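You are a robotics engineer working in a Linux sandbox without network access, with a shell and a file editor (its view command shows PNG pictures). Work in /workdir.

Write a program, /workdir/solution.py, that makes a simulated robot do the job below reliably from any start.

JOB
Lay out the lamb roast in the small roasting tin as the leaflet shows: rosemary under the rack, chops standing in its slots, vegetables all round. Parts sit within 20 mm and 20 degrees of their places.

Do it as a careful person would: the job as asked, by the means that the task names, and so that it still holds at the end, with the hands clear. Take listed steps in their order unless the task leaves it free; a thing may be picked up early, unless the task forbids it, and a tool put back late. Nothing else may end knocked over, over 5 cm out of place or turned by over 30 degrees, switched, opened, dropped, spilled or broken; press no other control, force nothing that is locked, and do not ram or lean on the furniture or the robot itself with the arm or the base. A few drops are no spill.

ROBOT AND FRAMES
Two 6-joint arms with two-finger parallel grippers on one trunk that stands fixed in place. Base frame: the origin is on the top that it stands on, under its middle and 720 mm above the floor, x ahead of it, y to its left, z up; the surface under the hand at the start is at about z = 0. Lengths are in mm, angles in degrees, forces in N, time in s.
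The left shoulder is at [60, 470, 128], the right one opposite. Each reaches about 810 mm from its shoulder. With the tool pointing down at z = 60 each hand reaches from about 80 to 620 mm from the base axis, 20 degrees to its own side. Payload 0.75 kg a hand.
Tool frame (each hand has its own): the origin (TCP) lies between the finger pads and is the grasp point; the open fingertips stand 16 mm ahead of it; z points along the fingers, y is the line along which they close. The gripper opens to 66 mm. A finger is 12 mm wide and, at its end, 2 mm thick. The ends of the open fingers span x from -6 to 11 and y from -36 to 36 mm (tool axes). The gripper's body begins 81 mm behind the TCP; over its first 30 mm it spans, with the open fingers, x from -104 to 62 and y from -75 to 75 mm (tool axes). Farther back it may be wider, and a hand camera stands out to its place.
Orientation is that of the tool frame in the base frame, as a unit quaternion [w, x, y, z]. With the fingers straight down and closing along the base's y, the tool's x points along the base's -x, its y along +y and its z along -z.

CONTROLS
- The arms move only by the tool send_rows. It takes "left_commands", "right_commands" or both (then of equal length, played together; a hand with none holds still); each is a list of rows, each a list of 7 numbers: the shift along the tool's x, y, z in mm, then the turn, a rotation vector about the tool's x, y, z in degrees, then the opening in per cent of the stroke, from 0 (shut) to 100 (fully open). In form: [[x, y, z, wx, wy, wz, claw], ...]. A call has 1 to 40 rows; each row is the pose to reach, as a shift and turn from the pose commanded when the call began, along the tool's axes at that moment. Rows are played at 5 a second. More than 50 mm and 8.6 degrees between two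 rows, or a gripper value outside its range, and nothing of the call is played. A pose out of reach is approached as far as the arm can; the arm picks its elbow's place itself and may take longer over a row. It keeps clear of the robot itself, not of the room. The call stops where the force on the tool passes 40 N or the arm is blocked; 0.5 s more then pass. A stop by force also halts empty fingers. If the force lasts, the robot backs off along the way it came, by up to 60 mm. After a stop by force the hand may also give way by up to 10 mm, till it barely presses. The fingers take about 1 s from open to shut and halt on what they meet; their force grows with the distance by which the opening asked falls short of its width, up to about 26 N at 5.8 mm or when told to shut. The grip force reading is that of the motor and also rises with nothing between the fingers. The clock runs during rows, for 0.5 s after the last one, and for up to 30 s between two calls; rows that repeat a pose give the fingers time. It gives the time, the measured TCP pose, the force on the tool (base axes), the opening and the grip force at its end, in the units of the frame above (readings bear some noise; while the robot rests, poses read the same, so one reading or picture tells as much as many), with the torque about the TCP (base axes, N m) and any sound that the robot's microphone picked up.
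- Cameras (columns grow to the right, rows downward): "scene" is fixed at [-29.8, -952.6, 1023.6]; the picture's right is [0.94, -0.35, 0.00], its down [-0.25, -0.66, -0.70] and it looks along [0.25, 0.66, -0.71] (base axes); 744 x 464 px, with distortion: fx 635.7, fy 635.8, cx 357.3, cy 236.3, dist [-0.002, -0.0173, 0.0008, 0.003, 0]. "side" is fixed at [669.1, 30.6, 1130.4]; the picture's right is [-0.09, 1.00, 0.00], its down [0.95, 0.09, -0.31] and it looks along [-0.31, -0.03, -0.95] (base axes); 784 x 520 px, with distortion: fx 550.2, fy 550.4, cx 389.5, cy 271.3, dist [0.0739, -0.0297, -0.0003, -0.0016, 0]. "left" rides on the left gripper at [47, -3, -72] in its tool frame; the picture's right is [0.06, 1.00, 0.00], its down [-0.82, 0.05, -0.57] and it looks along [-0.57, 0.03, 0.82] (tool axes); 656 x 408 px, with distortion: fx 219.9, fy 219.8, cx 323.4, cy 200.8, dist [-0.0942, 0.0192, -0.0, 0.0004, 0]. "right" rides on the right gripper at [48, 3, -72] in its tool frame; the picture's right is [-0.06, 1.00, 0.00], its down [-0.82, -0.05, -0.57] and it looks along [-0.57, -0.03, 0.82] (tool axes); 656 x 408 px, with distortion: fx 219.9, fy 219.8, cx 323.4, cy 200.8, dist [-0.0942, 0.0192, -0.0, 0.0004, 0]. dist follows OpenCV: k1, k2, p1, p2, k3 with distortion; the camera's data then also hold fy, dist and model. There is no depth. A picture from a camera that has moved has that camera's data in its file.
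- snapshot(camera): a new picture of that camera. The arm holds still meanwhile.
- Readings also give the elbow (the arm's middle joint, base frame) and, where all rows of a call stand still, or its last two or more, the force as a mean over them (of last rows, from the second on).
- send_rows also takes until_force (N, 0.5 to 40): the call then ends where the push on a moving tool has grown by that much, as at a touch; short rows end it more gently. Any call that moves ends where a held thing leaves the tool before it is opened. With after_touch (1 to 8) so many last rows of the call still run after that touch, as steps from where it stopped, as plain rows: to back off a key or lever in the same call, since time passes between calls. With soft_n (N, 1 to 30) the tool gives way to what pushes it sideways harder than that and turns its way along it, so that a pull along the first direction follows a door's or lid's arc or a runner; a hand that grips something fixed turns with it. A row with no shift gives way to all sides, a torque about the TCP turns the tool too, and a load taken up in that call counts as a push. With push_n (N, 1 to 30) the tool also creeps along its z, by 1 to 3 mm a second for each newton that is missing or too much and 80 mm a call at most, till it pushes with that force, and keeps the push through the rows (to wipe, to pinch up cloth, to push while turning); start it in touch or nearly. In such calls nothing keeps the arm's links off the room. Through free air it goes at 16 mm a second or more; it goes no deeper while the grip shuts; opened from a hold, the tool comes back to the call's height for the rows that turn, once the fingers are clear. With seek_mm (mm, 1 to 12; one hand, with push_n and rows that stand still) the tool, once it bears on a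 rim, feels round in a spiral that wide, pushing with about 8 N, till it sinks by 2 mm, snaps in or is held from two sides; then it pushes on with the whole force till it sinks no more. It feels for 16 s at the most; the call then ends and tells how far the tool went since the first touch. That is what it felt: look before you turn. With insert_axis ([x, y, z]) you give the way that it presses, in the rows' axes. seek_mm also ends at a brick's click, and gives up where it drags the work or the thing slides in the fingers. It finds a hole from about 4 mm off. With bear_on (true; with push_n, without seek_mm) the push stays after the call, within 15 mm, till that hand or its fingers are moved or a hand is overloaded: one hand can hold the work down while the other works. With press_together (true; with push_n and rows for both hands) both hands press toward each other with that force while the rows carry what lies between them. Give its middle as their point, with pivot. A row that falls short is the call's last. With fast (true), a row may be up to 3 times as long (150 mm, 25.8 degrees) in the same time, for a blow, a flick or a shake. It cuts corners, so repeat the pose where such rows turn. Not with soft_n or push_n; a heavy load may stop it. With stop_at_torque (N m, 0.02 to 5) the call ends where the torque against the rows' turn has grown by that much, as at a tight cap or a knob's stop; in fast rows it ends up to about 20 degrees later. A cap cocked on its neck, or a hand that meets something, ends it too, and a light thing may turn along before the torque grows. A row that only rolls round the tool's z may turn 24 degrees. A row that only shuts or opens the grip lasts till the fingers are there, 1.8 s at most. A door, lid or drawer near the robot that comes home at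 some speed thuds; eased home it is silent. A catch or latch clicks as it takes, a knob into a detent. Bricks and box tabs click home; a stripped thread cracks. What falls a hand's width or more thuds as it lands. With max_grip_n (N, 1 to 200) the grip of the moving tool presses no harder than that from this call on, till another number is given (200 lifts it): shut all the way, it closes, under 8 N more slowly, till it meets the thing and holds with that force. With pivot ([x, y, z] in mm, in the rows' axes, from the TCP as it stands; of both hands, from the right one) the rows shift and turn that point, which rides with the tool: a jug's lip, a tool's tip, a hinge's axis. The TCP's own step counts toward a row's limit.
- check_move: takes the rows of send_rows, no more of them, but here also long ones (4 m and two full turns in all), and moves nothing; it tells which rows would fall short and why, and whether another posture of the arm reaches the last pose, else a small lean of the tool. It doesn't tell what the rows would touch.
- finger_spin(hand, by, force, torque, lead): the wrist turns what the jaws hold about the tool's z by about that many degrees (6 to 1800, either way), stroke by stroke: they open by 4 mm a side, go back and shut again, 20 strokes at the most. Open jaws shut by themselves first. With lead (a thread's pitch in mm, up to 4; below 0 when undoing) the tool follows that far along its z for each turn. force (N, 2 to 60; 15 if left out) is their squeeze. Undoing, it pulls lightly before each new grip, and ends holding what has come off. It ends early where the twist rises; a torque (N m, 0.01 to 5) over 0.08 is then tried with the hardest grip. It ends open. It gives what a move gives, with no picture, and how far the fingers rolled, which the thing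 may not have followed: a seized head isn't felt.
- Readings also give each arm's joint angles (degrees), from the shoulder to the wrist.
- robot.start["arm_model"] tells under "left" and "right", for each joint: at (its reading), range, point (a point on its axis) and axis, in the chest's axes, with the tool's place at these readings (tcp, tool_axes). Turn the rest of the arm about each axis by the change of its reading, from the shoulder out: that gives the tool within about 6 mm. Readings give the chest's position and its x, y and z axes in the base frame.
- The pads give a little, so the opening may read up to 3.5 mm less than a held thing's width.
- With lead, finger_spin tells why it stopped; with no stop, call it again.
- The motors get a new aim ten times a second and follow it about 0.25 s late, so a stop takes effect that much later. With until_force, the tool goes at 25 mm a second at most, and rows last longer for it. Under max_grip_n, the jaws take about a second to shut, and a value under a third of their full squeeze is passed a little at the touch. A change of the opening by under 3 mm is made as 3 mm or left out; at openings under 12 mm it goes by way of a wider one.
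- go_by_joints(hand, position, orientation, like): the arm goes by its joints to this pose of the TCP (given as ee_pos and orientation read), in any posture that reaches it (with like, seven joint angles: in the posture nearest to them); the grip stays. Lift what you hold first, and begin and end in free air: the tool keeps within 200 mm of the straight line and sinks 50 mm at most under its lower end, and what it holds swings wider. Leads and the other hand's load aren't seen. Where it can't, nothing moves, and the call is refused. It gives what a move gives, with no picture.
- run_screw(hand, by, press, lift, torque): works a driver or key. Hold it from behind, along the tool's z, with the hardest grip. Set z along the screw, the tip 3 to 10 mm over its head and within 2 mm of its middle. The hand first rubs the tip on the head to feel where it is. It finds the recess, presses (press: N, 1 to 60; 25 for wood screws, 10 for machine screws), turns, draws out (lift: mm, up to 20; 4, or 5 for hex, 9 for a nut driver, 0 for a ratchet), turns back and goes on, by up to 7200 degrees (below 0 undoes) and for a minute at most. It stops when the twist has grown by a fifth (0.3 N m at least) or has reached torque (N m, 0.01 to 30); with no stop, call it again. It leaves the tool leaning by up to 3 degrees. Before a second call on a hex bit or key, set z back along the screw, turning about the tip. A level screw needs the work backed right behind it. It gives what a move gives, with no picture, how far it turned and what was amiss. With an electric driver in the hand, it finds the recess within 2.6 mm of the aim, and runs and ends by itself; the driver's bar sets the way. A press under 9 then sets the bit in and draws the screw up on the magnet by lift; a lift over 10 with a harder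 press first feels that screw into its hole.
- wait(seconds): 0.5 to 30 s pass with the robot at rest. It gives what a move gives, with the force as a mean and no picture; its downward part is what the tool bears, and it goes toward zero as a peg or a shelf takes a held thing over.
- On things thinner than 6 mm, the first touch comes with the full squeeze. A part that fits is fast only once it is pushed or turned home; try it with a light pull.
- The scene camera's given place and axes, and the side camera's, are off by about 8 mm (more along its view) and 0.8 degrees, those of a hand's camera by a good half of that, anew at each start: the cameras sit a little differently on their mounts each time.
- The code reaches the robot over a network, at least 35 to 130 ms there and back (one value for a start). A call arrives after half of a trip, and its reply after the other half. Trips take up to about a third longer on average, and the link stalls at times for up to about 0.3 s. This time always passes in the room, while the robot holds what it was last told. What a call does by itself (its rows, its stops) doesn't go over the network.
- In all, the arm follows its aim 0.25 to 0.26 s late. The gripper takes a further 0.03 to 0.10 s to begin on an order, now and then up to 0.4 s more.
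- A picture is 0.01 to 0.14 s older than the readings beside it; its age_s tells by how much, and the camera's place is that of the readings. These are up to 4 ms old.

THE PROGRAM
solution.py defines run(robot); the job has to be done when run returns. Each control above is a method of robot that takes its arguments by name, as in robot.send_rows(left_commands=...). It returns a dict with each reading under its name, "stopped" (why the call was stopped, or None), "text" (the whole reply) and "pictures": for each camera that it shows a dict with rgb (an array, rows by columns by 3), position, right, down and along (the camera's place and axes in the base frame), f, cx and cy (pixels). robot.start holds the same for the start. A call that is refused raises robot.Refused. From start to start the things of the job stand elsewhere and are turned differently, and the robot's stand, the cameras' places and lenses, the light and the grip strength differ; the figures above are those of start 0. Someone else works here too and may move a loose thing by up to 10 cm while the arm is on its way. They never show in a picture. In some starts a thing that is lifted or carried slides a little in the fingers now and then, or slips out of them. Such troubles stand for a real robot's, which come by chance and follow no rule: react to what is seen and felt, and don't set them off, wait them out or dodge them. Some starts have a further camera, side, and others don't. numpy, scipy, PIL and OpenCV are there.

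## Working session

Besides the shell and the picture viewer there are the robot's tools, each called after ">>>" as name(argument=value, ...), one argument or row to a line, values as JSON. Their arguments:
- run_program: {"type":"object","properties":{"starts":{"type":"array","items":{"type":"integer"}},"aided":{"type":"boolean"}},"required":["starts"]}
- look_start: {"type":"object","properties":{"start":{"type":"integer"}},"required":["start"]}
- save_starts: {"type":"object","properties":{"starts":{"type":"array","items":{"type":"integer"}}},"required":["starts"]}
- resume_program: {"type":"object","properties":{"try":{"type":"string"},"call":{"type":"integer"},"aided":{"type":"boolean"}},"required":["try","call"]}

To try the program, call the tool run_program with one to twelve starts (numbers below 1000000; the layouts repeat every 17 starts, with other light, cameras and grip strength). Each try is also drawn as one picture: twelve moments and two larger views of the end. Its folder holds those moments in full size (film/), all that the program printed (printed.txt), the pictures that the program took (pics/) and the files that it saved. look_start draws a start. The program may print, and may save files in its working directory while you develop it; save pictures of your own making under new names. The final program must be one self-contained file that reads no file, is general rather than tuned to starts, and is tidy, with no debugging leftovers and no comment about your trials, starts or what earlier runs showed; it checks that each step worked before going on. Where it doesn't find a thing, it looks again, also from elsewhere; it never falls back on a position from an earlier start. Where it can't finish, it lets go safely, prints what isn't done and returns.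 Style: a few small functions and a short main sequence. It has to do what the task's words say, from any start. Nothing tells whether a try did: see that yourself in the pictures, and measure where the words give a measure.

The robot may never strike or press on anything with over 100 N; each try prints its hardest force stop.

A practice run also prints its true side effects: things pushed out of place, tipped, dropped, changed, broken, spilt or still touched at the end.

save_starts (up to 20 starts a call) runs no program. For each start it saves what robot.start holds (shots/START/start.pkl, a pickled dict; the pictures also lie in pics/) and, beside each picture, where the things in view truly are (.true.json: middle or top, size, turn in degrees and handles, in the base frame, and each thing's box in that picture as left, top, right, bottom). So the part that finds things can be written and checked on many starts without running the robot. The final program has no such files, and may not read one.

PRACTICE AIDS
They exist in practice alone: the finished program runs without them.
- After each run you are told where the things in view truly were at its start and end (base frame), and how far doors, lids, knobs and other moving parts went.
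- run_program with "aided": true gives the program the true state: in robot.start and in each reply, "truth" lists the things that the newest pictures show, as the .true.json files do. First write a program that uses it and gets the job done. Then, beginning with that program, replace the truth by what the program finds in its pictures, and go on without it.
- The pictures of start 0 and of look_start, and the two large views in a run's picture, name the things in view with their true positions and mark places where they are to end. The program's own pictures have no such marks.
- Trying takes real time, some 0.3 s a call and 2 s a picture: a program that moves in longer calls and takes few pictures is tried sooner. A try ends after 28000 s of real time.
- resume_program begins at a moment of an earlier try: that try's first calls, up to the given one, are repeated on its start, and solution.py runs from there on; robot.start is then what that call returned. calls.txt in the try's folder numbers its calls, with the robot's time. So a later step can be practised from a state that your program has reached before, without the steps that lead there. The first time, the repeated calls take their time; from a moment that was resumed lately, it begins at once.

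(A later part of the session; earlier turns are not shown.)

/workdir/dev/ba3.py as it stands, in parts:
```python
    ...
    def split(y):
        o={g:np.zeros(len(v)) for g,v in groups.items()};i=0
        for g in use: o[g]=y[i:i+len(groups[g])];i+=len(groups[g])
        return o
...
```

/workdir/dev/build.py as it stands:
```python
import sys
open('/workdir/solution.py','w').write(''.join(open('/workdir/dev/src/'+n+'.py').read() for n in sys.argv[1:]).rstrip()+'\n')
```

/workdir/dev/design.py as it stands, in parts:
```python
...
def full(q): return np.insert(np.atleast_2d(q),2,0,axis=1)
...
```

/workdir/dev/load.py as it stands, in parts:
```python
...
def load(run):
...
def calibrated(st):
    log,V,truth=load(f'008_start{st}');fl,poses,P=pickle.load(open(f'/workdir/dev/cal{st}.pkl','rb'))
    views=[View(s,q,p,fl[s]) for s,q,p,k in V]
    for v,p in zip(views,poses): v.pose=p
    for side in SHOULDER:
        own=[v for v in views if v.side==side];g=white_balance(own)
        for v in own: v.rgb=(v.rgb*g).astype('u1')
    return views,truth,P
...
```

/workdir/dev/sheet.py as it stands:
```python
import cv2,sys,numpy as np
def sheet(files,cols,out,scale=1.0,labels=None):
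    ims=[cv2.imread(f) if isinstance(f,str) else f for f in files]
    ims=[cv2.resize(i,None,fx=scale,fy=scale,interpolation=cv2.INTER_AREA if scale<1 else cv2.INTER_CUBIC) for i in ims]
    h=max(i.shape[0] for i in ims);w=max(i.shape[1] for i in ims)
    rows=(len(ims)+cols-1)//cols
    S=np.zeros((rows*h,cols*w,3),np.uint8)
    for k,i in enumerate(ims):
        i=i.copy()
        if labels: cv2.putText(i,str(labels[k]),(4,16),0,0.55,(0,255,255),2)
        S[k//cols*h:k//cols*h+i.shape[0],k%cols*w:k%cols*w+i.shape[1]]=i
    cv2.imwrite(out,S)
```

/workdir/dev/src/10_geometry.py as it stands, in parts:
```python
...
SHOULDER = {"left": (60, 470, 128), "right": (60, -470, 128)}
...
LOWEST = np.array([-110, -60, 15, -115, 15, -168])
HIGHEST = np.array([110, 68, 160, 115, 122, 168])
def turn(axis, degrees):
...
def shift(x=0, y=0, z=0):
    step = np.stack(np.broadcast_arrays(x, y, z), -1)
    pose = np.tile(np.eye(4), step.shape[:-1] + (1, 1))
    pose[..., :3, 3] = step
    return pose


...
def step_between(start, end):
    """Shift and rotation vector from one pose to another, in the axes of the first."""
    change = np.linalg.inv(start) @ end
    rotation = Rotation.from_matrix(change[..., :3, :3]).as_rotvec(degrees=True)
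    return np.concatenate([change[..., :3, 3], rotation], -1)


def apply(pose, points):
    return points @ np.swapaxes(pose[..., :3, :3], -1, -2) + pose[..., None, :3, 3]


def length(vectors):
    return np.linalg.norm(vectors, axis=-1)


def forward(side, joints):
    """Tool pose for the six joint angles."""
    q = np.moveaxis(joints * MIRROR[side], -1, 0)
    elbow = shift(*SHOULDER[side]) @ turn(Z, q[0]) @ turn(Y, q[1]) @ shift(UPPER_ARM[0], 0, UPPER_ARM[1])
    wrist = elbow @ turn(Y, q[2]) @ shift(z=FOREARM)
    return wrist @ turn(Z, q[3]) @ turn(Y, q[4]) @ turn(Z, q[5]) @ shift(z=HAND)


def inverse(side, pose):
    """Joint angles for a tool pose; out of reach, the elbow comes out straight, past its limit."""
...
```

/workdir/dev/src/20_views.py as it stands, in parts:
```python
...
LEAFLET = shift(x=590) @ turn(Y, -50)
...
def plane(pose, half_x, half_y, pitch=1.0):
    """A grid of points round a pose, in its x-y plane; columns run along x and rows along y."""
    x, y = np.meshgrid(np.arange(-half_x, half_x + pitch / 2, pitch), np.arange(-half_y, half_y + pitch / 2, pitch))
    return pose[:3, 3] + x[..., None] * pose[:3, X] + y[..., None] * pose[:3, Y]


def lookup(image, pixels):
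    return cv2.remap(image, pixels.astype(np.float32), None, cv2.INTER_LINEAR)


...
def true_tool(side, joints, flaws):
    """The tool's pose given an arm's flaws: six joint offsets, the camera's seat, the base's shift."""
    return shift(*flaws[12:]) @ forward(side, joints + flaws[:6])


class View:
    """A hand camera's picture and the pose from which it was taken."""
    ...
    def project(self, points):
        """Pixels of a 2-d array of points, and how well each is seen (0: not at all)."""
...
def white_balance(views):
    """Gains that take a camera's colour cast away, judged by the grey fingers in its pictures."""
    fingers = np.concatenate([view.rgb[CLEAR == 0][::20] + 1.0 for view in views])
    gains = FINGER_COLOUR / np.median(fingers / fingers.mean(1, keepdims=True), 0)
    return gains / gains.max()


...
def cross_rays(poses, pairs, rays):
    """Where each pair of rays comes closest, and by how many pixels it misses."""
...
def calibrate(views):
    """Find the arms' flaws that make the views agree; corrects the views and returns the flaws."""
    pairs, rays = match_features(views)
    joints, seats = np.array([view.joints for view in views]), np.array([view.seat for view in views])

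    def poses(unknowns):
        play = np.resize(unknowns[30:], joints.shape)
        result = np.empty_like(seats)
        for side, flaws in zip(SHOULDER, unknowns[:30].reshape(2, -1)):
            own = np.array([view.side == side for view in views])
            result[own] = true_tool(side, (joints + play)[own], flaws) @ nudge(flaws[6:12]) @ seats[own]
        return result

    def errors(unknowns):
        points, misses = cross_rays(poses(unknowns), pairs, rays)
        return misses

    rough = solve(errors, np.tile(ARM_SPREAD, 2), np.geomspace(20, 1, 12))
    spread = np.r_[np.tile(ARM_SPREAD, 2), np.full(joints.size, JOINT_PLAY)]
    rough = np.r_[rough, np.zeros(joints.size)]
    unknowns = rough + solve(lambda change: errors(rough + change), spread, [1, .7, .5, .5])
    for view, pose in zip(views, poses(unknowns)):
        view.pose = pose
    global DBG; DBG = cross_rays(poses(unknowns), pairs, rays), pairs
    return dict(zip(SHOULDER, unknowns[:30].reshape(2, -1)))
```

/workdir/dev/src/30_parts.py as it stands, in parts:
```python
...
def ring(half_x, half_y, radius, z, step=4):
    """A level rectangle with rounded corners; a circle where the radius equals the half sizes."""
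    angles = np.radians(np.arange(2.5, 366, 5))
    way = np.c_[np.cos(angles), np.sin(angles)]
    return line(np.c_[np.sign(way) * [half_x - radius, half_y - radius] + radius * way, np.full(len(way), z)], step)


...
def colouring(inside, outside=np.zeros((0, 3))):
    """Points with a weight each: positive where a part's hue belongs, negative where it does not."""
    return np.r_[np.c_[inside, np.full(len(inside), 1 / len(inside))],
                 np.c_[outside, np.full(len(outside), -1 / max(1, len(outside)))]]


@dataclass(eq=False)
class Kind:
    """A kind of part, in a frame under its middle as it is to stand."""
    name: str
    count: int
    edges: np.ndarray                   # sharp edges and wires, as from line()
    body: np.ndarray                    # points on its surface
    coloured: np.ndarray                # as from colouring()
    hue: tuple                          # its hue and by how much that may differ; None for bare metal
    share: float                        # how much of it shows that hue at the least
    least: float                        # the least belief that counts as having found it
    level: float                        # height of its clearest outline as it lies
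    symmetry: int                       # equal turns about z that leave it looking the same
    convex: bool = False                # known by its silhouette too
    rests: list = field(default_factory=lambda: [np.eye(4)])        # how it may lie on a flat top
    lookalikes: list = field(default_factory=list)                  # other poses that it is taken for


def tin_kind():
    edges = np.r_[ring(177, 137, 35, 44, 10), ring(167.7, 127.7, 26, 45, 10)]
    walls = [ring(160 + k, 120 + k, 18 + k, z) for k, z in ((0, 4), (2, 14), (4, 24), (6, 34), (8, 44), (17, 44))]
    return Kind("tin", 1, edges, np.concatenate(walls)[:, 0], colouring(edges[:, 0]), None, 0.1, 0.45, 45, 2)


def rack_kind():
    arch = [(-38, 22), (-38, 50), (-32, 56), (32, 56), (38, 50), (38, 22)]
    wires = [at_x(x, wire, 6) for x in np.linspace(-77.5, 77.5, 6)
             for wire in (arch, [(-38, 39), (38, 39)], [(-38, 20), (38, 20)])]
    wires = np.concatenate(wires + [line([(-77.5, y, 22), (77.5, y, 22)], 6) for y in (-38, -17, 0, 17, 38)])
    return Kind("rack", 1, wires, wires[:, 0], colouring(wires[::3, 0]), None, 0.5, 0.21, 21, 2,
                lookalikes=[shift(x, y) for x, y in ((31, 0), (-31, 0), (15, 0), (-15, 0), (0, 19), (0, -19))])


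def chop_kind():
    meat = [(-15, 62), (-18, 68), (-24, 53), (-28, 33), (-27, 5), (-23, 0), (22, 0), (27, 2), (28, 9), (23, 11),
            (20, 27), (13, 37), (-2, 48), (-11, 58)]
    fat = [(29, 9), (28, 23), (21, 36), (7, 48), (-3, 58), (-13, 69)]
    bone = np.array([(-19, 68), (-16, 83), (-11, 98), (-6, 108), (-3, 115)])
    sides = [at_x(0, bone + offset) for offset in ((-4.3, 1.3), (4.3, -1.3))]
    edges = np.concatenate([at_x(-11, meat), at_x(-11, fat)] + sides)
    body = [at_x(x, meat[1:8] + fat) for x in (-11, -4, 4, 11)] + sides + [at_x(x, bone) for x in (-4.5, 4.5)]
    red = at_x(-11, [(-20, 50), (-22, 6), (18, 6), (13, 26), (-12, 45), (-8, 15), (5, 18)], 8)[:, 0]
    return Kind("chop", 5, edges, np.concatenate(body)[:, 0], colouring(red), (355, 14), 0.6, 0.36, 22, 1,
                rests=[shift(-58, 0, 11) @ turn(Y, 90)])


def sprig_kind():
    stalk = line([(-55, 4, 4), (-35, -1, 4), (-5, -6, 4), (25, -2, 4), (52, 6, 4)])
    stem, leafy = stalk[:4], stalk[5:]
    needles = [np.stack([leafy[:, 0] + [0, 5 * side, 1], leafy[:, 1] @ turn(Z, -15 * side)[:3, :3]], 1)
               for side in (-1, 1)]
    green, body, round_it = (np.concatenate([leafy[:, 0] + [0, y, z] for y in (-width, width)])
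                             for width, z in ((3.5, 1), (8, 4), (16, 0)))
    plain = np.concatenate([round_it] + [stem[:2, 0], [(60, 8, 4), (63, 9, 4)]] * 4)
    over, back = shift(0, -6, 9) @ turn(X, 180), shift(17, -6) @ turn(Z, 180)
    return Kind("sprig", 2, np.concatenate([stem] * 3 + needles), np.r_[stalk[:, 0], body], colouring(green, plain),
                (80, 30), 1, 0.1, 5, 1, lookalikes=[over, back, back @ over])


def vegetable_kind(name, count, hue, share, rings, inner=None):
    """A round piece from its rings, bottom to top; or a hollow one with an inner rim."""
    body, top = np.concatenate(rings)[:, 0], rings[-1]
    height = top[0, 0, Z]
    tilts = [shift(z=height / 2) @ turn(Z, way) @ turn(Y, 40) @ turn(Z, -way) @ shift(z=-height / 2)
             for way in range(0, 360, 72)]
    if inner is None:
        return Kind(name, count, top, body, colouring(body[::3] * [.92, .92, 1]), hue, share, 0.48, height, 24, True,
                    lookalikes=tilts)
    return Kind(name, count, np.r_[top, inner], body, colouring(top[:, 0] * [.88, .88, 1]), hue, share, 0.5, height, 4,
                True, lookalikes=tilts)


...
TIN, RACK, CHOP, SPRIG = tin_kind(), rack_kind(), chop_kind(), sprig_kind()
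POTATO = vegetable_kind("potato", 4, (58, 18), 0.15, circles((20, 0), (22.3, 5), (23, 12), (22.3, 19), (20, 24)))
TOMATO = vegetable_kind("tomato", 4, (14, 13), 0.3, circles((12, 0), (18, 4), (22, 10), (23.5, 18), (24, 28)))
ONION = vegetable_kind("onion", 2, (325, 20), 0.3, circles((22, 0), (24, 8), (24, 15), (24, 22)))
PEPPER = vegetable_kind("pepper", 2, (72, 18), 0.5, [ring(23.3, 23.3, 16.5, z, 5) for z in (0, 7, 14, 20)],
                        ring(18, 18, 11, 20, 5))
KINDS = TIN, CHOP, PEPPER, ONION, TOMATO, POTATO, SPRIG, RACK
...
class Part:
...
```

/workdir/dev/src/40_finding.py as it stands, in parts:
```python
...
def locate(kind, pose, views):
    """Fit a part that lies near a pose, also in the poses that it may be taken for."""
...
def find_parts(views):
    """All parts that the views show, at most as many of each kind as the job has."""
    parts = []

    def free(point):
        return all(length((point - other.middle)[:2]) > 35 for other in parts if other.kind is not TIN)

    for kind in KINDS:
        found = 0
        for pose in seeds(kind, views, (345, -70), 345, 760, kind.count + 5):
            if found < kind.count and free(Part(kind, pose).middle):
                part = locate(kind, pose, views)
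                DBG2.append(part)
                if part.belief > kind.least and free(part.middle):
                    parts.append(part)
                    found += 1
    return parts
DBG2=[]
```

View /workdir/view/a.png

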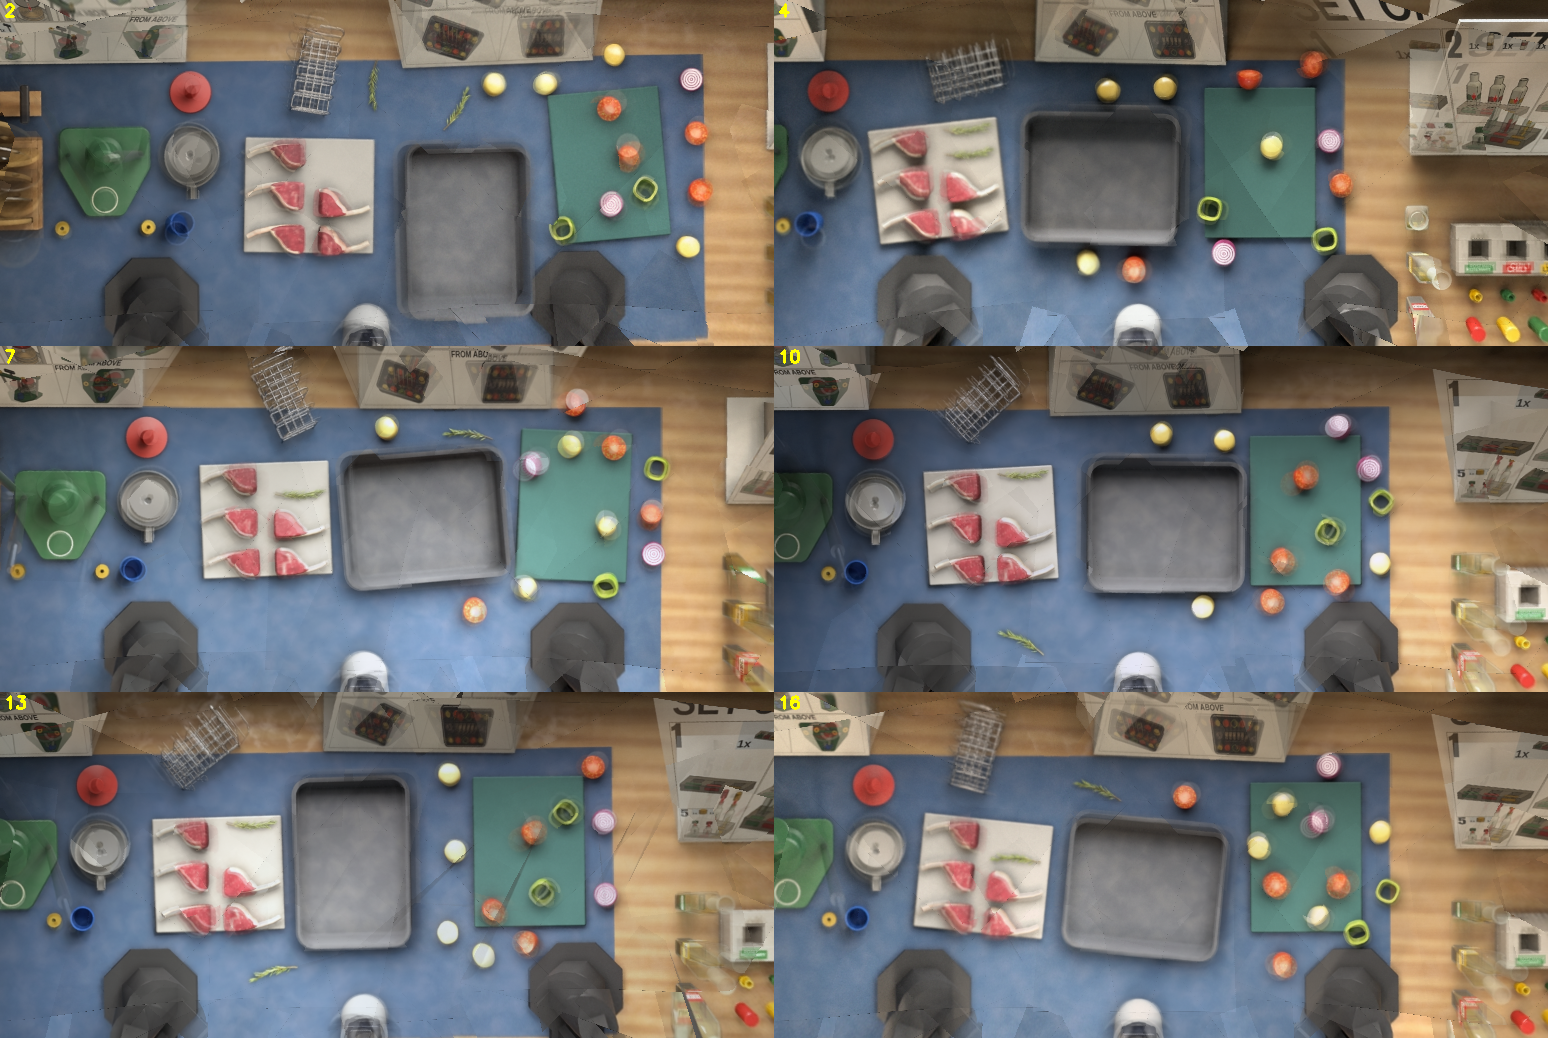

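```bash
cd /workdir/dev; cat > src/50_planning.py <<'E'
# ---------------------------------------------------------------- planning

HOVER = 45                                  # height over a grasp from which the hand comes straight down
RAISE = np.array([0, -1, 0, 0, 0, 0])       # joint change that swings a whole arm up
FINGER = [(x, outer - radius, z, radius) for z, outer, radius, xs in (
    (15, 2, 1, (0, 7)), (8, 5.5, 2.5, (-2, 8)), (0, 9, 4.5, (-4, 7)), (-10, 13.5, 6, (-7, 8)),
    (-25, 20, 8, (-10, 10)), (-48, 27, 10, (-17, 0, 17)), (-65, 25, 10, (-12, 12))) for x in xs]
GRIPPER = ([(x, y, -88, 17) for x in (-10, 6) for y in range(-60, 61, 20)] + [(53, 0, -83, 17), (-50, 0, -122, 30)]
           + [(-88, y, -122, 33) for y in (-8, 8)] + [(0, 0, z, 48) for z in (-140, -175, -210)])
ROBOT_BODY = np.concatenate(
    [ring(radius, radius, radius, z, 12)[:, 0] + [*SHOULDER[side][:2], 0] for side in SHOULDER
     for radius, z in [(110, 15), (85, 25)] + [(70, z) for z in range(30, 200, 15)]]
    + [ring(radius, radius, radius, z, 12)[:, 0] for radius, z in [(60, 20), (50, 45)] + [(30, z) for z in range(60, 400, 20)]])


def hand(gap):
    """The hand as spheres (x, y, z, radius) in the tool frame."""
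    finger = np.array(FINGER) + [0, gap / 2, 0, 0]
    return np.r_[finger, finger * [1, -1, 1, 1], GRIPPER]


def above(pose, height):
    """The tool pose that lies higher by so much, along a way that passes between the fingers."""
    way = np.eye(3)[Z] - pose[..., Z, Y, None] * pose[..., :3, Y]
    return shift(*np.moveaxis(height * way, -1, 0)) @ pose


def lean(pose):
    """By how much a tool pose is off pointing straight down."""
    return np.degrees(np.arccos(np.clip(-pose[..., Z, Z], -1, 1)))


class Room:
    """What a hand has to keep clear of. Ground counts as the higher the farther it is from any that was seen bare."""

    def __init__(self, parts, seen):
        self.things = cKDTree(np.concatenate([part.points for part in parts] + [ROBOT_BODY]))
        grid = plane(shift(), 1100, 1100, 10)
        unknown = np.ones(grid.shape[:2], bool)
        unknown[self.cells(seen)] = False
        leaflet = (grid[..., X] - LEAFLET[X, 3]) * LEAFLET[Z, X] / LEAFLET[X, X] * (np.abs(grid[..., Y] + 70) < 370)
        self.ground = np.clip(np.maximum(10 * ndimage.distance_transform_edt(unknown) - 50, leaflet), 0, 210)
        self.ground[~unknown] = 0

    @staticmethod
    def cells(points):
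        return tuple(np.clip(np.round(points[..., axis] / 10).astype(int) + 110, 0, 220) for axis in (Y, X))

    def clearance(self, poses, spheres, floor=0):
        centres = apply(poses, spheres[:, :3])
        to_things = self.things.query(centres, distance_upper_bound=70)[0]
        to_ground = centres[..., Z] - np.maximum(self.ground[self.cells(centres)] - 20, floor)
        return (np.minimum(to_things, to_ground) - spheres[:, 3]).min(-1)


def grasp_costs(arm, room, kind, poses, gap):
    """How awkward each grasp is on a part at each pose, by reach, clearance and lean: (pose, grasp, turn)."""
    tools = poses[:, None, None] @ kind.turns @ kind.grasps[:, None]
    joints = np.stack([arm.joints_for(above(tools, height)) for height in (0, HOVER)])
    slack = np.minimum(joints - LOWEST, HIGHEST - joints).min((0, -1))
    usable = (slack > -1) & (lean(tools) < 62) & (np.abs(tools[..., Z, Y]) < 0.8)
    floors = np.broadcast_to(apply(poses, kind.body)[..., Z].min(1)[:, None, None], usable.shape)[usable, None]
    clear = np.min([room.clearance(above(tools[usable], height), hand(gap), floors - 5) for height in (0, 20)], 0)
    costs = np.full(usable.shape, np.inf)
    costs[usable] = np.exp((3 - slack[usable]) / 2) + np.exp((2 - clear) / 1.5) + (lean(tools[usable]) / 40) ** 2
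    return costs


@dataclass
class Move:
    arm: object
    take: np.ndarray        # the tool's pose in the part's frame as it lies
    put: np.ndarray         # the tool's pose in the target's frame
    target: np.ndarray
    cost: float


def relay_spots(kind, room, bare):
    """Poses on bare ground between the arms at which a part can be set down on its way."""
    spots = bare[(np.abs(bare[:, Y]) < 300) & (bare[:, X] < 560)]
    spots = spots[np.random.permutation(len(spots))[:600]]
    poses = shift(*spots.T) @ turn(Z, np.random.uniform(0, 360, len(spots)))
    points = apply(poses, kind.body[::3])
    free = (room.things.query(points)[0].min(1) > 10) & (cKDTree(bare[:, :2]).query(points[..., :2])[0].max(1) < 8)
    return poses[free][:120]


def plan_move(arms, room, bare, part, goal):
    """The best way to bring a part to its goal, or else to a spot from which it can be brought there."""
    kind = part.kind
    take = np.array([grasp_costs(arm, room, kind, part.pose[None], kind.opening) for arm in arms])
    targets, onward = goal[None], np.zeros(1)
    put = np.array([grasp_costs(arm, room, kind, targets, kind.release) for arm in arms])
    if kind is CHOP and part.pose[Z, Z] < 0.9:
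        onward += np.inf
    if (take.min(-1) + put.min(-1) + onward).min() > 2:
        spots = relay_spots(kind, room, bare)
        relay = np.array([grasp_costs(arm, room, kind, spots, kind.opening) for arm in arms])
        onward = np.r_[onward, 2 + (relay.min(-1) + put.min(-1)).min((0, 2))]
        targets, put = np.r_[targets, spots], np.concatenate([put, relay], 1)
    total = take.min(-1) + put.min(-1) + onward[:, None]
    arm, target, grasp = np.unravel_index(total.argmin(), total.shape)
    ends = (kind.turns[costs[grasp].argmin()] @ kind.grasps[grasp] for costs in (take[arm, 0], put[arm, target]))
    return Move(arms[arm], *ends, targets[target], total.min())


def plan_route(arm, room, end, spheres):
    """Joint angles to pass on the way to an end: the arm swings up no more than it needs to clear everything."""
    def cost(route):
        path = np.concatenate([np.linspace(a, b, 14) for a, b in zip(route, route[1:])])
        clear = room.clearance(true_tool(arm.side, path, arm.flaws), spheres)
        return np.exp((15 - clear) / 5).mean() + np.abs(np.diff(route, axis=0)).max(1).sum() / 400

    start = arm.joints
    ups = [[np.clip(joints + RAISE * angle, LOWEST, HIGHEST) for angle in (0, 6, 12, 20, 30, 45)] for joints in (start, end)]
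    return min(([start, first, second, end] for first, second in itertools.product(*ups)), key=cost)[1:]


E
python - <<'E'
import re
p='/workdir/dev/src/30_parts.py';s=open(p).read()
print(s.count('lookalikes: list'))
s=s.replace('''    lookalikes: list = field(default_factory=list)                  # other poses that it is taken for
''','''    lookalikes: list = field(default_factory=list)                  # other poses that it is taken for
    grasps: np.ndarray = None           # tool poses on it
    opening: float = 66                 # finger gap to come down with
    release: float = 66                 # finger gap to let go with
    force: float = 6

    @property
    def turns(self):
        return turn(Z, np.arange(self.symmetry) * 360 / self.symmetry)
''')
s=s.replace('''@dataclass(eq=False)
class Kind:''','''def grasps_at(spot, ways, leans):
    """Tool poses at a spot: pointing down, turned about z, and leaning about the line between the fingers."""
    return np.array([spot @ turn(Z, way) @ turn(Y, 180 + angle) for way in ways for angle in leans])


@dataclass(eq=False)
class Kind:''')
s=s.replace('''(0, 19), (0, -19))])''','''(0, 19), (0, -19))],
                grasps=grasps_at(shift(z=48), [90], range(-45, 46, 5)), opening=50, release=44, force=200)''')
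s=s.replace('''rests=[shift(-58, 0, 11) @ turn(Y, 90)])''','''rests=[shift(-58, 0, 11) @ turn(Y, 90)], opening=34, release=24, force=200,
                grasps=np.r_[grasps_at(shift(0, -10, 100), (90, 270), range(-40, 41, 10)),
                             grasps_at(shift(0, -11, 98) @ turn(X, -20), (0, 180), range(-60, 61, 10))])''')
s=s.replace('''lookalikes=[over, back, back @ over])''','''lookalikes=[over, back, back @ over],
                grasps=grasps_at(shift(0, -5, 17), (0, 180), range(-30, 31, 10)), opening=44, release=32, force=4)''')
s=s.replace('''    if inner is None:
        return Kind(name, count, top, body, colouring(body[::3] * [.92, .92, 1]), hue, share, 0.48, height, 24, True,
                    lookalikes=tilts)
    return Kind(name, count, np.r_[top, inner], body, colouring(top[:, 0] * [.88, .88, 1]), hue, share, 0.5, height, 4,
                True, lookalikes=tilts)
''','''    symmetry = 24 if inner is None else 4
    grasps = np.concatenate([grasps_at(shift(z=max(height - 7, 3 + 16 * np.cos(np.radians(angle)))),
                                       range(0, 360 // symmetry, 15), [angle]) for angle in range(-40, 41, 10)])
    edges, coloured = (top, body[::3] * [.92, .92, 1]) if inner is None else (np.r_[top, inner], top[:, 0] * [.88, .88, 1])
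    return Kind(name, count, edges, body, colouring(coloured), hue, share, 0.48, height, symmetry, True,
                lookalikes=tilts, grasps=grasps, opening=64, release=57)
''')
open(p,'w').write(s)
p='/workdir/dev/src/40_finding.py';s=open(p).read()
s=s.replace('DBG2=[]\n','''

def bare_ground(views, tin):
    """Points of the table that show the plain colour which it has round the tin."""
    grid = plane(shift(320), 270, 750, 10)
    colour = np.full(grid.shape, 1e-9)
    for view in views:
        pixels, quality = view.project(grid)
        colour += lookup(cv2.blur(view.rgb, (5, 5)), pixels) * quality[..., None] ** 3
    tint = colour / colour.sum(-1, keepdims=True)
    beyond = (np.abs(apply(np.linalg.inv(tin.pose), grid)[..., :2]) - [177, 137]).max(-1)
    return grid[length(tint - np.median(tint[(beyond > 0) & (beyond < 100)], 0)) < 0.04]


''').replace('                DBG2.append(part)\n','')
open(p,'w').write(s)
p='/workdir/dev/src/20_views.py';s=open(p).read()
s=s.replace('    global DBG; DBG = cross_rays(poses(unknowns), pairs, rays), pairs\n','')
open(p,'w').write(s)
E
cat > t_plan.py <<'E'
exec(open('load.py').read())
class A:
    def __init__(s,side): s.side=side;s.flaws=np.zeros(15)
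    def joints_for(s,p): return inverse(s.side,p)
arms=[A('left'),A('right')];K={k.name:k for k in KINDS}
PLACES=[(SPRIG,[shift(0,y+3,2.5) for y in(-15,15)]),(RACK,[shift(z=2.5)]),(CHOP,[shift(x,0,27) for x in (0,31,-31,62,-62)]),
 (POTATO,[shift(x,y,2.5) for x in(-122,122) for y in(-80,80)]),(TOMATO,[shift(x,y,2.5) for x in(-61,61) for y in(-80,80)]),
 (PEPPER,[shift(0,y,2.5)@turn(Z,45) for y in(-80,80)]),(ONION,[shift(x,0,2.5) for x in(-122,122)])]
for st in map(int,sys.argv[1:]):
    t0=time.time();views,truth,P=calibrated(st);parts=[Part(K[n],p,b) for n,p,b in pickle.load(open(f'parts{st}.pkl','rb'))]
    tin=parts[0];tin.pose=min((tin.pose@t for t in TIN.turns),key=lambda p:min(length(apply(p,np.array([[0,-80,0.]]))[0]-s) for s in SHOULDER.values()))
    bare=np.r_[bare_ground(views,tin),plane(tin.pose@shift(z=2.5),150,110,10).reshape(-1,3)];seen=np.concatenate([bare]+[p.points for p in parts]);done=[];out=[]
    for kind,places in PLACES:
        for pl in places:
            goal=tin.pose@pl;c=[p for p in parts if p.kind is kind and p not in done]
            if not c: out.append('-');continue
            part=min(c,key=lambda p:length(p.middle-goal[:3,3]));room=Room([p for p in parts if p is not part],seen);s=kind.name[:2]
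            for leg in range(3):
                m=plan_move(arms,room,bare,part,goal);s+=m.arm.side[0].upper()+('%.0f'%m.cost if m.cost>4 else '');part.pose=m.target
                if np.allclose(m.target,goal): break
            done.append(part);out.append(s)
    print(st,' '.join(out),'%.0fs'%(time.time()-t0),flush=True)
E
(python t_plan.py 0 1 2 3 4 5 6 7 8 > d1.txt 2>&1 &  python t_plan.py 9 10 11 12 13 14 15 16 > d2.txt 2>&1; wait); cat d1.txt d2.txt
```

```text
1
0 spL spL raL chL6L chL6R chL6R chL6R chL6R poRL poR poR poR toRL toR toRL toR peRL peR onRL onR 15s
1 spR9 spL raL chL6R chL6L chL8L chL6L chL6L poR poR poR poR toR toR toR toR peR peR onR onR 6s
2 spR spR raL chR5R chR6R chL8R chL6R chL6R poR poR poR poR toR toR toR toR peR peR onR onR 4s
3 spL spL raL chL6R chL6L chL8L chL6L chL6L poR poR poR poR toR toR toR toR peR peR onR onR 4s
4 spL spL raL chL6L chL7L chL6L chL6L chL6L poL poL poR poR toL toRL toR toR peR peR4L onRL onR 10s
5 spL spL raL chL5L chL6L chL6L chL6L chL6L poL poRL poR - toR6 toRL toR toR peR peRL onRL onR 16s
6 spL spL raL chL5L chL6L chL6L chL6R chL6L poL poRL poR poR toR toRL toR toR peR peRL onRL onR 13s
7 spR9 spL raLR chR15R chR6R chL6R chL7R chL6R poR poR poR poR toR toR toR toR peR5R peR onR onR 6s
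8 spL5R spL raL chL6R chL7R chL6L chL6R chL11L poR poR poR poR toR toR toR toR peR peR onR onR 4s
9 spL spL raL chL6L chL6R chL6R chL6R chL6R poRL poR poR poR toRL toR toR toR peRL peR onRL onR 11s
10 spL spL raL chL5R chL6R chL6R chL8R chL6L poR poR poR poR toR toR toR toR peR peR onRL onR 6s
11 spL spL raL chL6L chL7R chL6L chL6R chL6L poRL poRL poR poR toR toRL toR toR peR peRL onRL onR 15s
12 spR115 spL raL chL6R chL6R chL6L chL6R chL9L poR poRL poR poR toR toRL toR toR peR peR onRL onR 11s
13 spL spL raL chL14L chL9R chL6R chL8R chL6R poRL poR - - toRL toR toRL toR peRL peR onR56L54 onR 17s
14 spL spL raL chL5L chL6L chL6L chL6R chL6L poL poL poR poR toR toRL toR toR peR peRL onRL onR 11s
15 spL spL9R raL chR6R chL6R chL6R chL8R chLinf poR poR poR poR toR toR toR toR peR peR onR onR 4s
16 spL spL raL chL6R chL6R chL6L chL6R chL6L poR poR poR poR toR toR toR toR peR4L peR onRL onR 7s
```

```bash
cd /workdir/dev; cat > src/60_arm.py <<'E'
# ---------------------------------------------------------------- the arms

STROKE = 66
PARK = np.array([0, -25, 100, 0, 105, 0])


class Setback(Exception):
    """A step did not go as planned."""


class Arm:
    """One arm with its gripper and camera. Rows are reckoned from the readings, which makes up for the joints' lag."""

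    def __init__(self, robot, side):
        self.robot, self.side, self.reading = robot, side, robot.start
        self.flaws, self.gains, self.opening = np.zeros(15), np.ones(3), STROKE

    @property
    def joints(self):
        return np.delete(self.reading[f"{self.side}_joint angles"], 2)

    @property
    def pose(self):
        return true_tool(self.side, self.joints, self.flaws)

    @property
    def gap(self):
        return self.reading[f"{self.side}_finger_gap"]

    def joints_for(self, pose):
        return inverse(self.side, shift(*-self.flaws[12:]) @ pose) - self.flaws[:6]

    def send(self, steps, **options):
        """Play rows with the present opening; tells whether they ran to their end."""
        rows = [[*step, 100 * self.opening / STROKE] for step in np.asarray(steps, float).tolist()]
        self.reading = self.robot.send_rows(**{f"{self.side}_commands": rows}, **options)
        return not self.reading["stopped"]

    def swing(self, *route):
        """Go by the joints through the given angles."""
        path = [self.joints]
        for end in route:
            fine = forward(self.side, np.linspace(path[-1], end, 21))
            steps = step_between(fine[:-1], fine[1:])
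            rows = 20 * max(length(steps[:, :3]).max() / 40, length(steps[:, 3:]).max() / 8)
            path += list(np.linspace(path[-1], end, int(rows) + 2)[1:])
        poses = forward(self.side, np.array(path + path[-1:] * 2))
        for first in range(0, len(poses) - 1, 40):
            if not self.send(step_between(poses[first], poses[first + 1:first + 41])):
                raise Setback(f"the {self.side} arm was stopped: {self.reading['stopped']}")

    def slide(self, pose, **options):
        """Go straight to a pose nearby; tells whether the arm went all the way."""
        step = step_between(self.pose, pose)
        rows = int(max(length(step[:3]) / 15, length(step[3:]) / 4)) + 1
        return self.send(np.minimum(np.arange(1, rows + 3) / rows, 1)[:40, None] * step, **options)

    def grip(self, opening, force=200):
        self.opening = opening
        self.send(np.zeros((1, 6)), max_grip_n=force)

    def look(self):
        picture = self.robot.snapshot(camera=self.side)["pictures"][self.side]
        view = View(self.side, self.joints, picture, self.flaws)
        view.rgb = (view.rgb * self.gains).astype(np.uint8)
        return view


E
cat > cache.py <<'E'
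# python cache.py st  -> src/cache.py with the calibration and parts of runs/008_start{st}
exec(open('load.py').read())
import base64,zlib
out={}
for st in map(int,sys.argv[1:]):
    log,V,truth=load(f'008_start{st}');fl,poses,P=pickle.load(open(f'cal{st}.pkl','rb'))
    raw=[View(s,q,p,fl[s]) for s,q,p,k in V];gains={s:white_balance([v for v in raw if v.side==s]) for s in SHOULDER}
    views,_,_=calibrated(st);parts=pickle.load(open(f'parts{st}.pkl','rb'))
    last=[o for n,k,o in log if 'left_ee_pos' in o][-1]
    out[st]=dict(flaws=fl,gains=gains,parts=parts,bare=bare_ground(views,Part(TIN,parts[0][1])),key=last['left_ee_pos']+last['right_ee_pos']);print(st,len(log))
open('src/cache.py','w').write('''
import pickle, base64, zlib
_CACHE = pickle.loads(zlib.decompress(base64.b64decode(%r)))
def cached(robot):
    key = np.r_[robot.start["left_ee_pos"], robot.start["right_ee_pos"]]
    return min(_CACHE.values(), key=lambda c: length(key - c["key"]))
'''%base64.b64encode(zlib.compress(pickle.dumps(out))).decode())
E
cat > src/exp1.py <<'E'
np.set_printoptions(precision=1, suppress=True, linewidth=200)
def rep(tag, arm, want=None):
    r = arm.reading
    print(tag, 'at', arm.pose[:3, 3], 'err', None if want is None else step_between(want, arm.pose), 'gap', arm.gap, 'F', r[arm.side + '_force'], r['stopped'])
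def tr(arm, name='chop'):
    for t in arm.reading.get('truth', []):
        if name in t['name'] and length(np.array(t['centre'][:2]) - arm.pose[:2, 3]) < 75: print('   ', {k: v for k, v in t.items() if k not in ('box', 'name')})
def run(robot):
    c = cached(robot); K = {k.name: k for k in KINDS}; np.random.seed(0)
    arms = [Arm(robot, s) for s in SHOULDER]
    for a in arms: a.flaws, a.gains = c['flaws'][a.side], c['gains'][a.side]
    parts = [Part(K[n], p, b) for n, p, b in c['parts']]; tin = parts[0]
    bare = c['bare']; seen = np.concatenate([bare] + [p.points for p in parts] + [plane(tin.pose, 150, 110, 10).reshape(-1, 3)])
    for part in [p for p in parts if p.kind is CHOP][:2]:
        room = Room([p for p in parts if p is not part], seen)
        m = plan_move(arms, room, bare, part, tin.pose @ shift(z=27)); arm = m.arm
        print(arm.side, m.cost, 'lean', lean(part.pose @ m.take), lean(m.target @ m.put), 'target', m.target[:3, 3])
        arm.grip(66)
        hover = arm.joints_for(above(part.pose @ m.take, HOVER))
        arm.swing(*plan_route(arm, room, hover + 10 * RAISE, hand(66))); v = [arm.look()]
        arm.swing(hover); rep('hover', arm, above(part.pose @ m.take, HOVER)); v.append(arm.look())
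        new = locate(CHOP, part.pose, v); print('relocated', new.belief, step_between(part.pose, new.pose)); part.pose = new.pose
        arm.grip(34); T = part.pose @ m.take
        for h in (20, 8): arm.slide(above(T, h)); rep(h, arm, above(T, h))
        arm.slide(T, until_force=8); rep(0, arm, T); arm.look()
        arm.grip(0); rep('shut', arm, T); arm.look(); held = np.linalg.inv(arm.pose) @ part.pose
        arm.slide(above(T, HOVER)); rep('lift', arm, above(T, HOVER)); arm.look(); robot.snapshot(camera='scene')
        T = m.target @ np.linalg.inv(held); hover = arm.joints_for(above(T, HOVER))
        load = np.c_[apply(held, CHOP.body[::6]), np.zeros(len(CHOP.body[::6]))]
        arm.swing(*plan_route(arm, room, hover + 6 * RAISE, np.r_[hand(10), load])); arm.swing(hover); rep('hover', arm, above(T, HOVER)); arm.look()
        robot.snapshot(camera='scene'); tr(arm)
        for h in (20, 8): arm.slide(above(T, h)); rep(h, arm, above(T, h))
        arm.slide(above(T, -8), until_force=5); rep(0, arm, T); arm.look()
        arm.grip(34); arm.look(); arm.slide(above(T, HOVER)); arm.grip(66); arm.look(); part.pose = m.target
        arm.swing(arm.joints + 10 * RAISE); arm.look()
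        room = Room([p for p in parts if p is not part], seen)
        m = plan_move([arm], room, bare, part, tin.pose @ shift(z=27)); T = part.pose @ m.take
        room = Room(parts, seen); hover = arm.joints_for(above(T, HOVER))
        arm.swing(*plan_route(arm, room, hover + 10 * RAISE, hand(66))); arm.look(); arm.swing(hover); arm.look(); tr(arm)
E
python cache.py 0 && python build.py 10_geometry 20_views 30_parts 40_finding 50_planning 60_arm cache exp1 debug; tail -2 ../runs/008_start0/calls.txt
```

```text
0 46
44 84.0 s snapshot
45 85.8 s send_rows
```

>>> resume_program(
  try="008_start0",
  call=45,
  aided=true,
)

```text
start 0: the program ran to its end; ended at 163 s after 68 calls; force stops 0; side effects: none; picture: runs/010_start0/film.png
truly, at the start (base frame, mm): small roasting tin middle [254.0, 62.0, 23.0], turned 0.0 degrees; long rosemary sprig middle [533.0, 291.0, 5.0], turned -33.0 degrees; long rosemary sprig middle [511.0, 57.0, 5.0], turned -77.0 degrees; wire chop rack middle [588.0, 428.0, 29.0], turned 168.0 degrees; lamb chop middle [231.0, 502.0, 23.0], turned -13.0 degrees; lamb chop middle [321.0, 505.0, 23.0], turned -15.0 degrees; lamb chop middle [407.0, 503.0, 23.0], turned -12.0 degrees; lamb chop middle [230.0, 352.0, 23.0], turned 167.0 degrees; lamb chop middle [307.0, 351.0, 23.0], turned 164.0 degrees; potato round middle [433.0, -231.0, 24.0], turned -164.0 degrees; potato round middle [333.0, -192.0, 24.0], turned -52.0 degrees; potato round middle [588.0, -310.0, 12.0], turned -166.0 degrees; potato round middle [499.0, -442.0, 12.0], turned -177.0 degrees; tomato half middle [301.0, -270.0, 26.0], turned -93.0 degrees; tomato half middle [262.0, -353.0, 26.0], turned 82.0 degrees; tomato half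 middle [171.0, -325.0, 14.0], turned 4.0 degrees
truly, at the end (base frame, mm): small roasting tin middle [254.0, 62.0, 23.0], turned 0.0 degrees; long rosemary sprig middle [533.0, 291.0, 5.0], turned -33.0 degrees; long rosemary sprig middle [511.0, 57.0, 5.0], turned -77.0 degrees; wire chop rack middle [588.0, 428.0, 29.0], turned 168.0 degrees; lamb chop middle [419.0, 256.0, 59.0], turned -70.0 degrees; lamb chop middle [322.0, 505.0, 23.0], turned -15.0 degrees; lamb chop middle [408.0, 503.0, 23.0], turned -12.0 degrees; lamb chop middle [231.0, 352.0, 23.0], turned 167.0 degrees; lamb chop middle [318.0, 230.0, 59.0], turned -99.0 degrees; potato round middle [433.0, -231.0, 24.0], turned -164.0 degrees; potato round middle [333.0, -192.0, 24.0], turned -52.0 degrees; potato round middle [588.0, -310.0, 12.0], turned -166.0 degrees; potato round middle [499.0, -442.0, 12.0], turned -177.0 degrees; tomato half middle [301.0, -270.0, 26.0], turned -93.0 degrees; tomato half middle [262.0, -353.0, 26.0], turned 82.0 degrees; tomato half middle [171.0, -325.0, 14.0], turned 4.0 degrees
3  1.8  3.3 -0.4 -0.2 -0.9] gap 8.8 F [-0.7, -0.8, -6.8] None
hover at [423.3 275.1 136.7] err [-0.1  0.9  0.7 -0.   0.3  0.1] gap 8.8 F [-5.3, 0.7, -0.5] None
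    {'centre': [436.0, 266.0, 93.0], 'size': [22.0, 58.0, 118.0], 'yaw': -70.0, 'tilt': 4, 'foot_top_z': [32.0, 154.0]}
20 at [417.6 270.  121.1] err [-6.6 -0.6 -1.4 -0.  -0.7  0.6] gap 8.8 F [0.3, 0.6, 2.6] None
8 at [410.8 268.6 106.1] err [-1.8 -1.9  0.9  0.3  0.1  0.1] gap 8.8 F [1.5, 1.2, 2.1] None
0 at [408.4 266.6 102.3] err [-4.6 -3.4 -0.4  0.5 -0.4  0.7] gap 8.8 F [-2.5, -1.3, 0.2] stopped in row 2 (left hand): the force on the tool changed by as much as was asked; the commanded pose now lies on the row's line, as far along as the tool got
    {'centre': [419.0, 256.0, 59.0], 'size': [22.0, 58.0, 118.0], 'yaw': -70.0, 'tilt': 0, 'foot_top_z': [0.0, 118.0]}
left 5.956729776471198 lean 29.999999999999993 61.975679326395316 target [320. 240.   0.]
hover at [291.4 316.7  74.4] err [ 3.2 -1.  -4.3 -0.5 -0.9 -0.3] gap 65.8 F [0.9, -1.0, 2.2] None
relocated 0.689021521305386 [-1.   0.8 -0.  -0.3  0.   0. ]
20 at [294.2 313.   46. ] err [-2.4 -0.6 -2.4 -0.3 -0.1  0.4] gap 33.6 F [0.5, -0.8, 3.6] None
8 at [294.5 315.5  33.4] err [-0.8  0.4 -0.7  0.1 -0.1  0.4] gap 33.6 F [0.5, -1.8, 3.5] None
0 at [293.8 316.5  31.2] err [ 3.1  0.1 -5.2  0.1 -0.1  0.1] gap 33.6 F [-2.7, 3.2, 0.3] stopped in row 2 (left hand): the force on the tool changed by as much as was asked; the commanded pose now lies on the row's line, as far along as the tool got
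shut at [294.5 316.4  30.9] err [ 2.7  0.7 -5.1  0.  -0.2  0.3] gap 8.8 F [-1.9, 1.4, 0.5] None
lift at [290.3 321.   64.4] err [ 1.9 -1.9  7.7  0.5  1.  -0.3] gap 8.8 F [0.3, -0.1, -5.5] None
hover at [324.8 244.  138.7] err [-1.4 -0.1  0.4  0.1 -0.3  0.2] gap 8.8 F [1.4, 0.1, 2.2] None
    {'centre': [334.0, 230.0, 94.0], 'size': [22.0, 58.0, 118.0], 'yaw': -100.0, 'tilt': 5, 'foot_top_z': [33.0, 155.0]}
20 at [316.  245.9 117.8] err [-1.7 -1.5 -0.6  0.1 -0.1  0.1] gap 8.8 F [1.1, 0.2, 3.0] None
8 at [312.9 246.3 104.8] err [-0.  -0.   0.5  0.1 -0.2  0. ] gap 8.8 F [1.5, 0.7, 1.9] None
0 at [310.1 244.5 103.8] err [-6.  -2.1 -0.5  0.4 -0.9  0.4] gap 8.8 F [-3.0, -1.3, 0.7] stopped in row 1 (left hand): the force on the tool changed by as much as was asked; the commanded pose now lies on the row's line, as far along as the tool got
    {'centre': [318.0, 230.0, 59.0], 'size': [22.0, 58.0, 118.0], 'yaw': -99.0, 'tilt': 0, 'foot_top_z': [0.0, 118.0]}
calls 69 cpu 2
```

```bash
cd /workdir/dev; head -12 ../runs/010_start0/printed.txt | cut -c1-200; cat > pics.py <<'E'
# python pics.py run cols scale first last [crop rows]
import sys,glob,cv2
from sheet import sheet
run=sys.argv[1];cols=int(sys.argv[2]);sc=float(sys.argv[3]);a,b=int(sys.argv[4]),int(sys.argv[5])
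F=[f for f in sorted(glob.glob(f'/workdir/runs/{run}/pics/*.png'),key=lambda f:int(f.split('/')[-1].split('_')[0])) if a<=int(f.split('/')[-1].split('_')[0])<=b]
ims=[cv2.resize(cv2.imread(f),(656,408)) for f in F]
if len(sys.argv)>6: ims=[i[:int(sys.argv[6]),110:540] for i in ims]
sheet(ims,cols,'/workdir/view/a.png',sc,[f.split('/')[-1][:-4] for f in F]);print(len(F))
E
ls ../runs/010_start0/pics/*.png | xargs -n1 basename | tr '\n' ' '; python pics.py 010_start0 4 0.6 1 200
```

```text
left 5.112584342503888 lean 40.000000000000014 52.841445855948415 target [420. 270.   0.]
hover at [238.2 548.5  67.4] err [-0.9 -0.8  0.1  0.3 -0.2 -0.5] gap 66.1 F [-0.7, 1.1, 3.1] None
relocated 0.7213660935283893 [-1.7  1.   0.7 -0.3  0.   0. ]
20 at [236.5 546.2  45.4] err [ 2.1  0.3  0.8 -0.2  0.5  0.2] gap 33.9 F [0.0, 1.4, 3.2] None
8 at [236.  547.4  33.2] err [1.1 0.4 0.1 0.1 0.3 0.3] gap 33.9 F [0.1, 1.9, 4.0] None
0 at [235.8 548.2  28.8] err [ 2.7  0.2 -3.1  0.3  0.2 -0.5] gap 34.3 F [-0.4, 0.6, 0.6] stopped in row 3 (left hand): the force on the tool changed by as much as was asked; the commanded pose now lie
shut at [235.2 548.   28.7] err [ 2.6  1.  -3.1  0.1  0.2 -0. ] gap 8.8 F [-0.1, 1.7, 1.1] None
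lift at [234.5 547.4  65.7] err [-2.3  1.8  3.3 -0.4 -0.2 -0.9] gap 8.8 F [-0.7, -0.8, -6.8] None
hover at [423.3 275.1 136.7] err [-0.1  0.9  0.7 -0.   0.3  0.1] gap 8.8 F [-5.3, 0.7, -0.5] None
    {'centre': [436.0, 266.0, 93.0], 'size': [22.0, 58.0, 118.0], 'yaw': -70.0, 'tilt': 4, 'foot_top_z': [32.0, 154.0]}
20 at [417.6 270.  121.1] err [-6.6 -0.6 -1.4 -0.  -0.7  0.6] gap 8.8 F [0.3, 0.6, 2.6] None
8 at [410.8 268.6 106.1] err [-1.8 -1.9  0.9  0.3  0.1  0.1] gap 8.8 F [1.5, 1.2, 2.1] None
062_left.png 064_left.png 070_left.png 072_left.png 074_left.png 075_scene.png 079_left.png 080_scene.png 084_left.png 086_left.png 090_left.png 092_left.png 095_left.png 097_left.png 101_left.png 103_left.png 108_left.png 111_left.png 113_left.png 114_scene.png 117_left.png 118_scene.png 122_left.png 124_left.png 128_left.png 130_left.png 132_left.png 134_left.png 28
```

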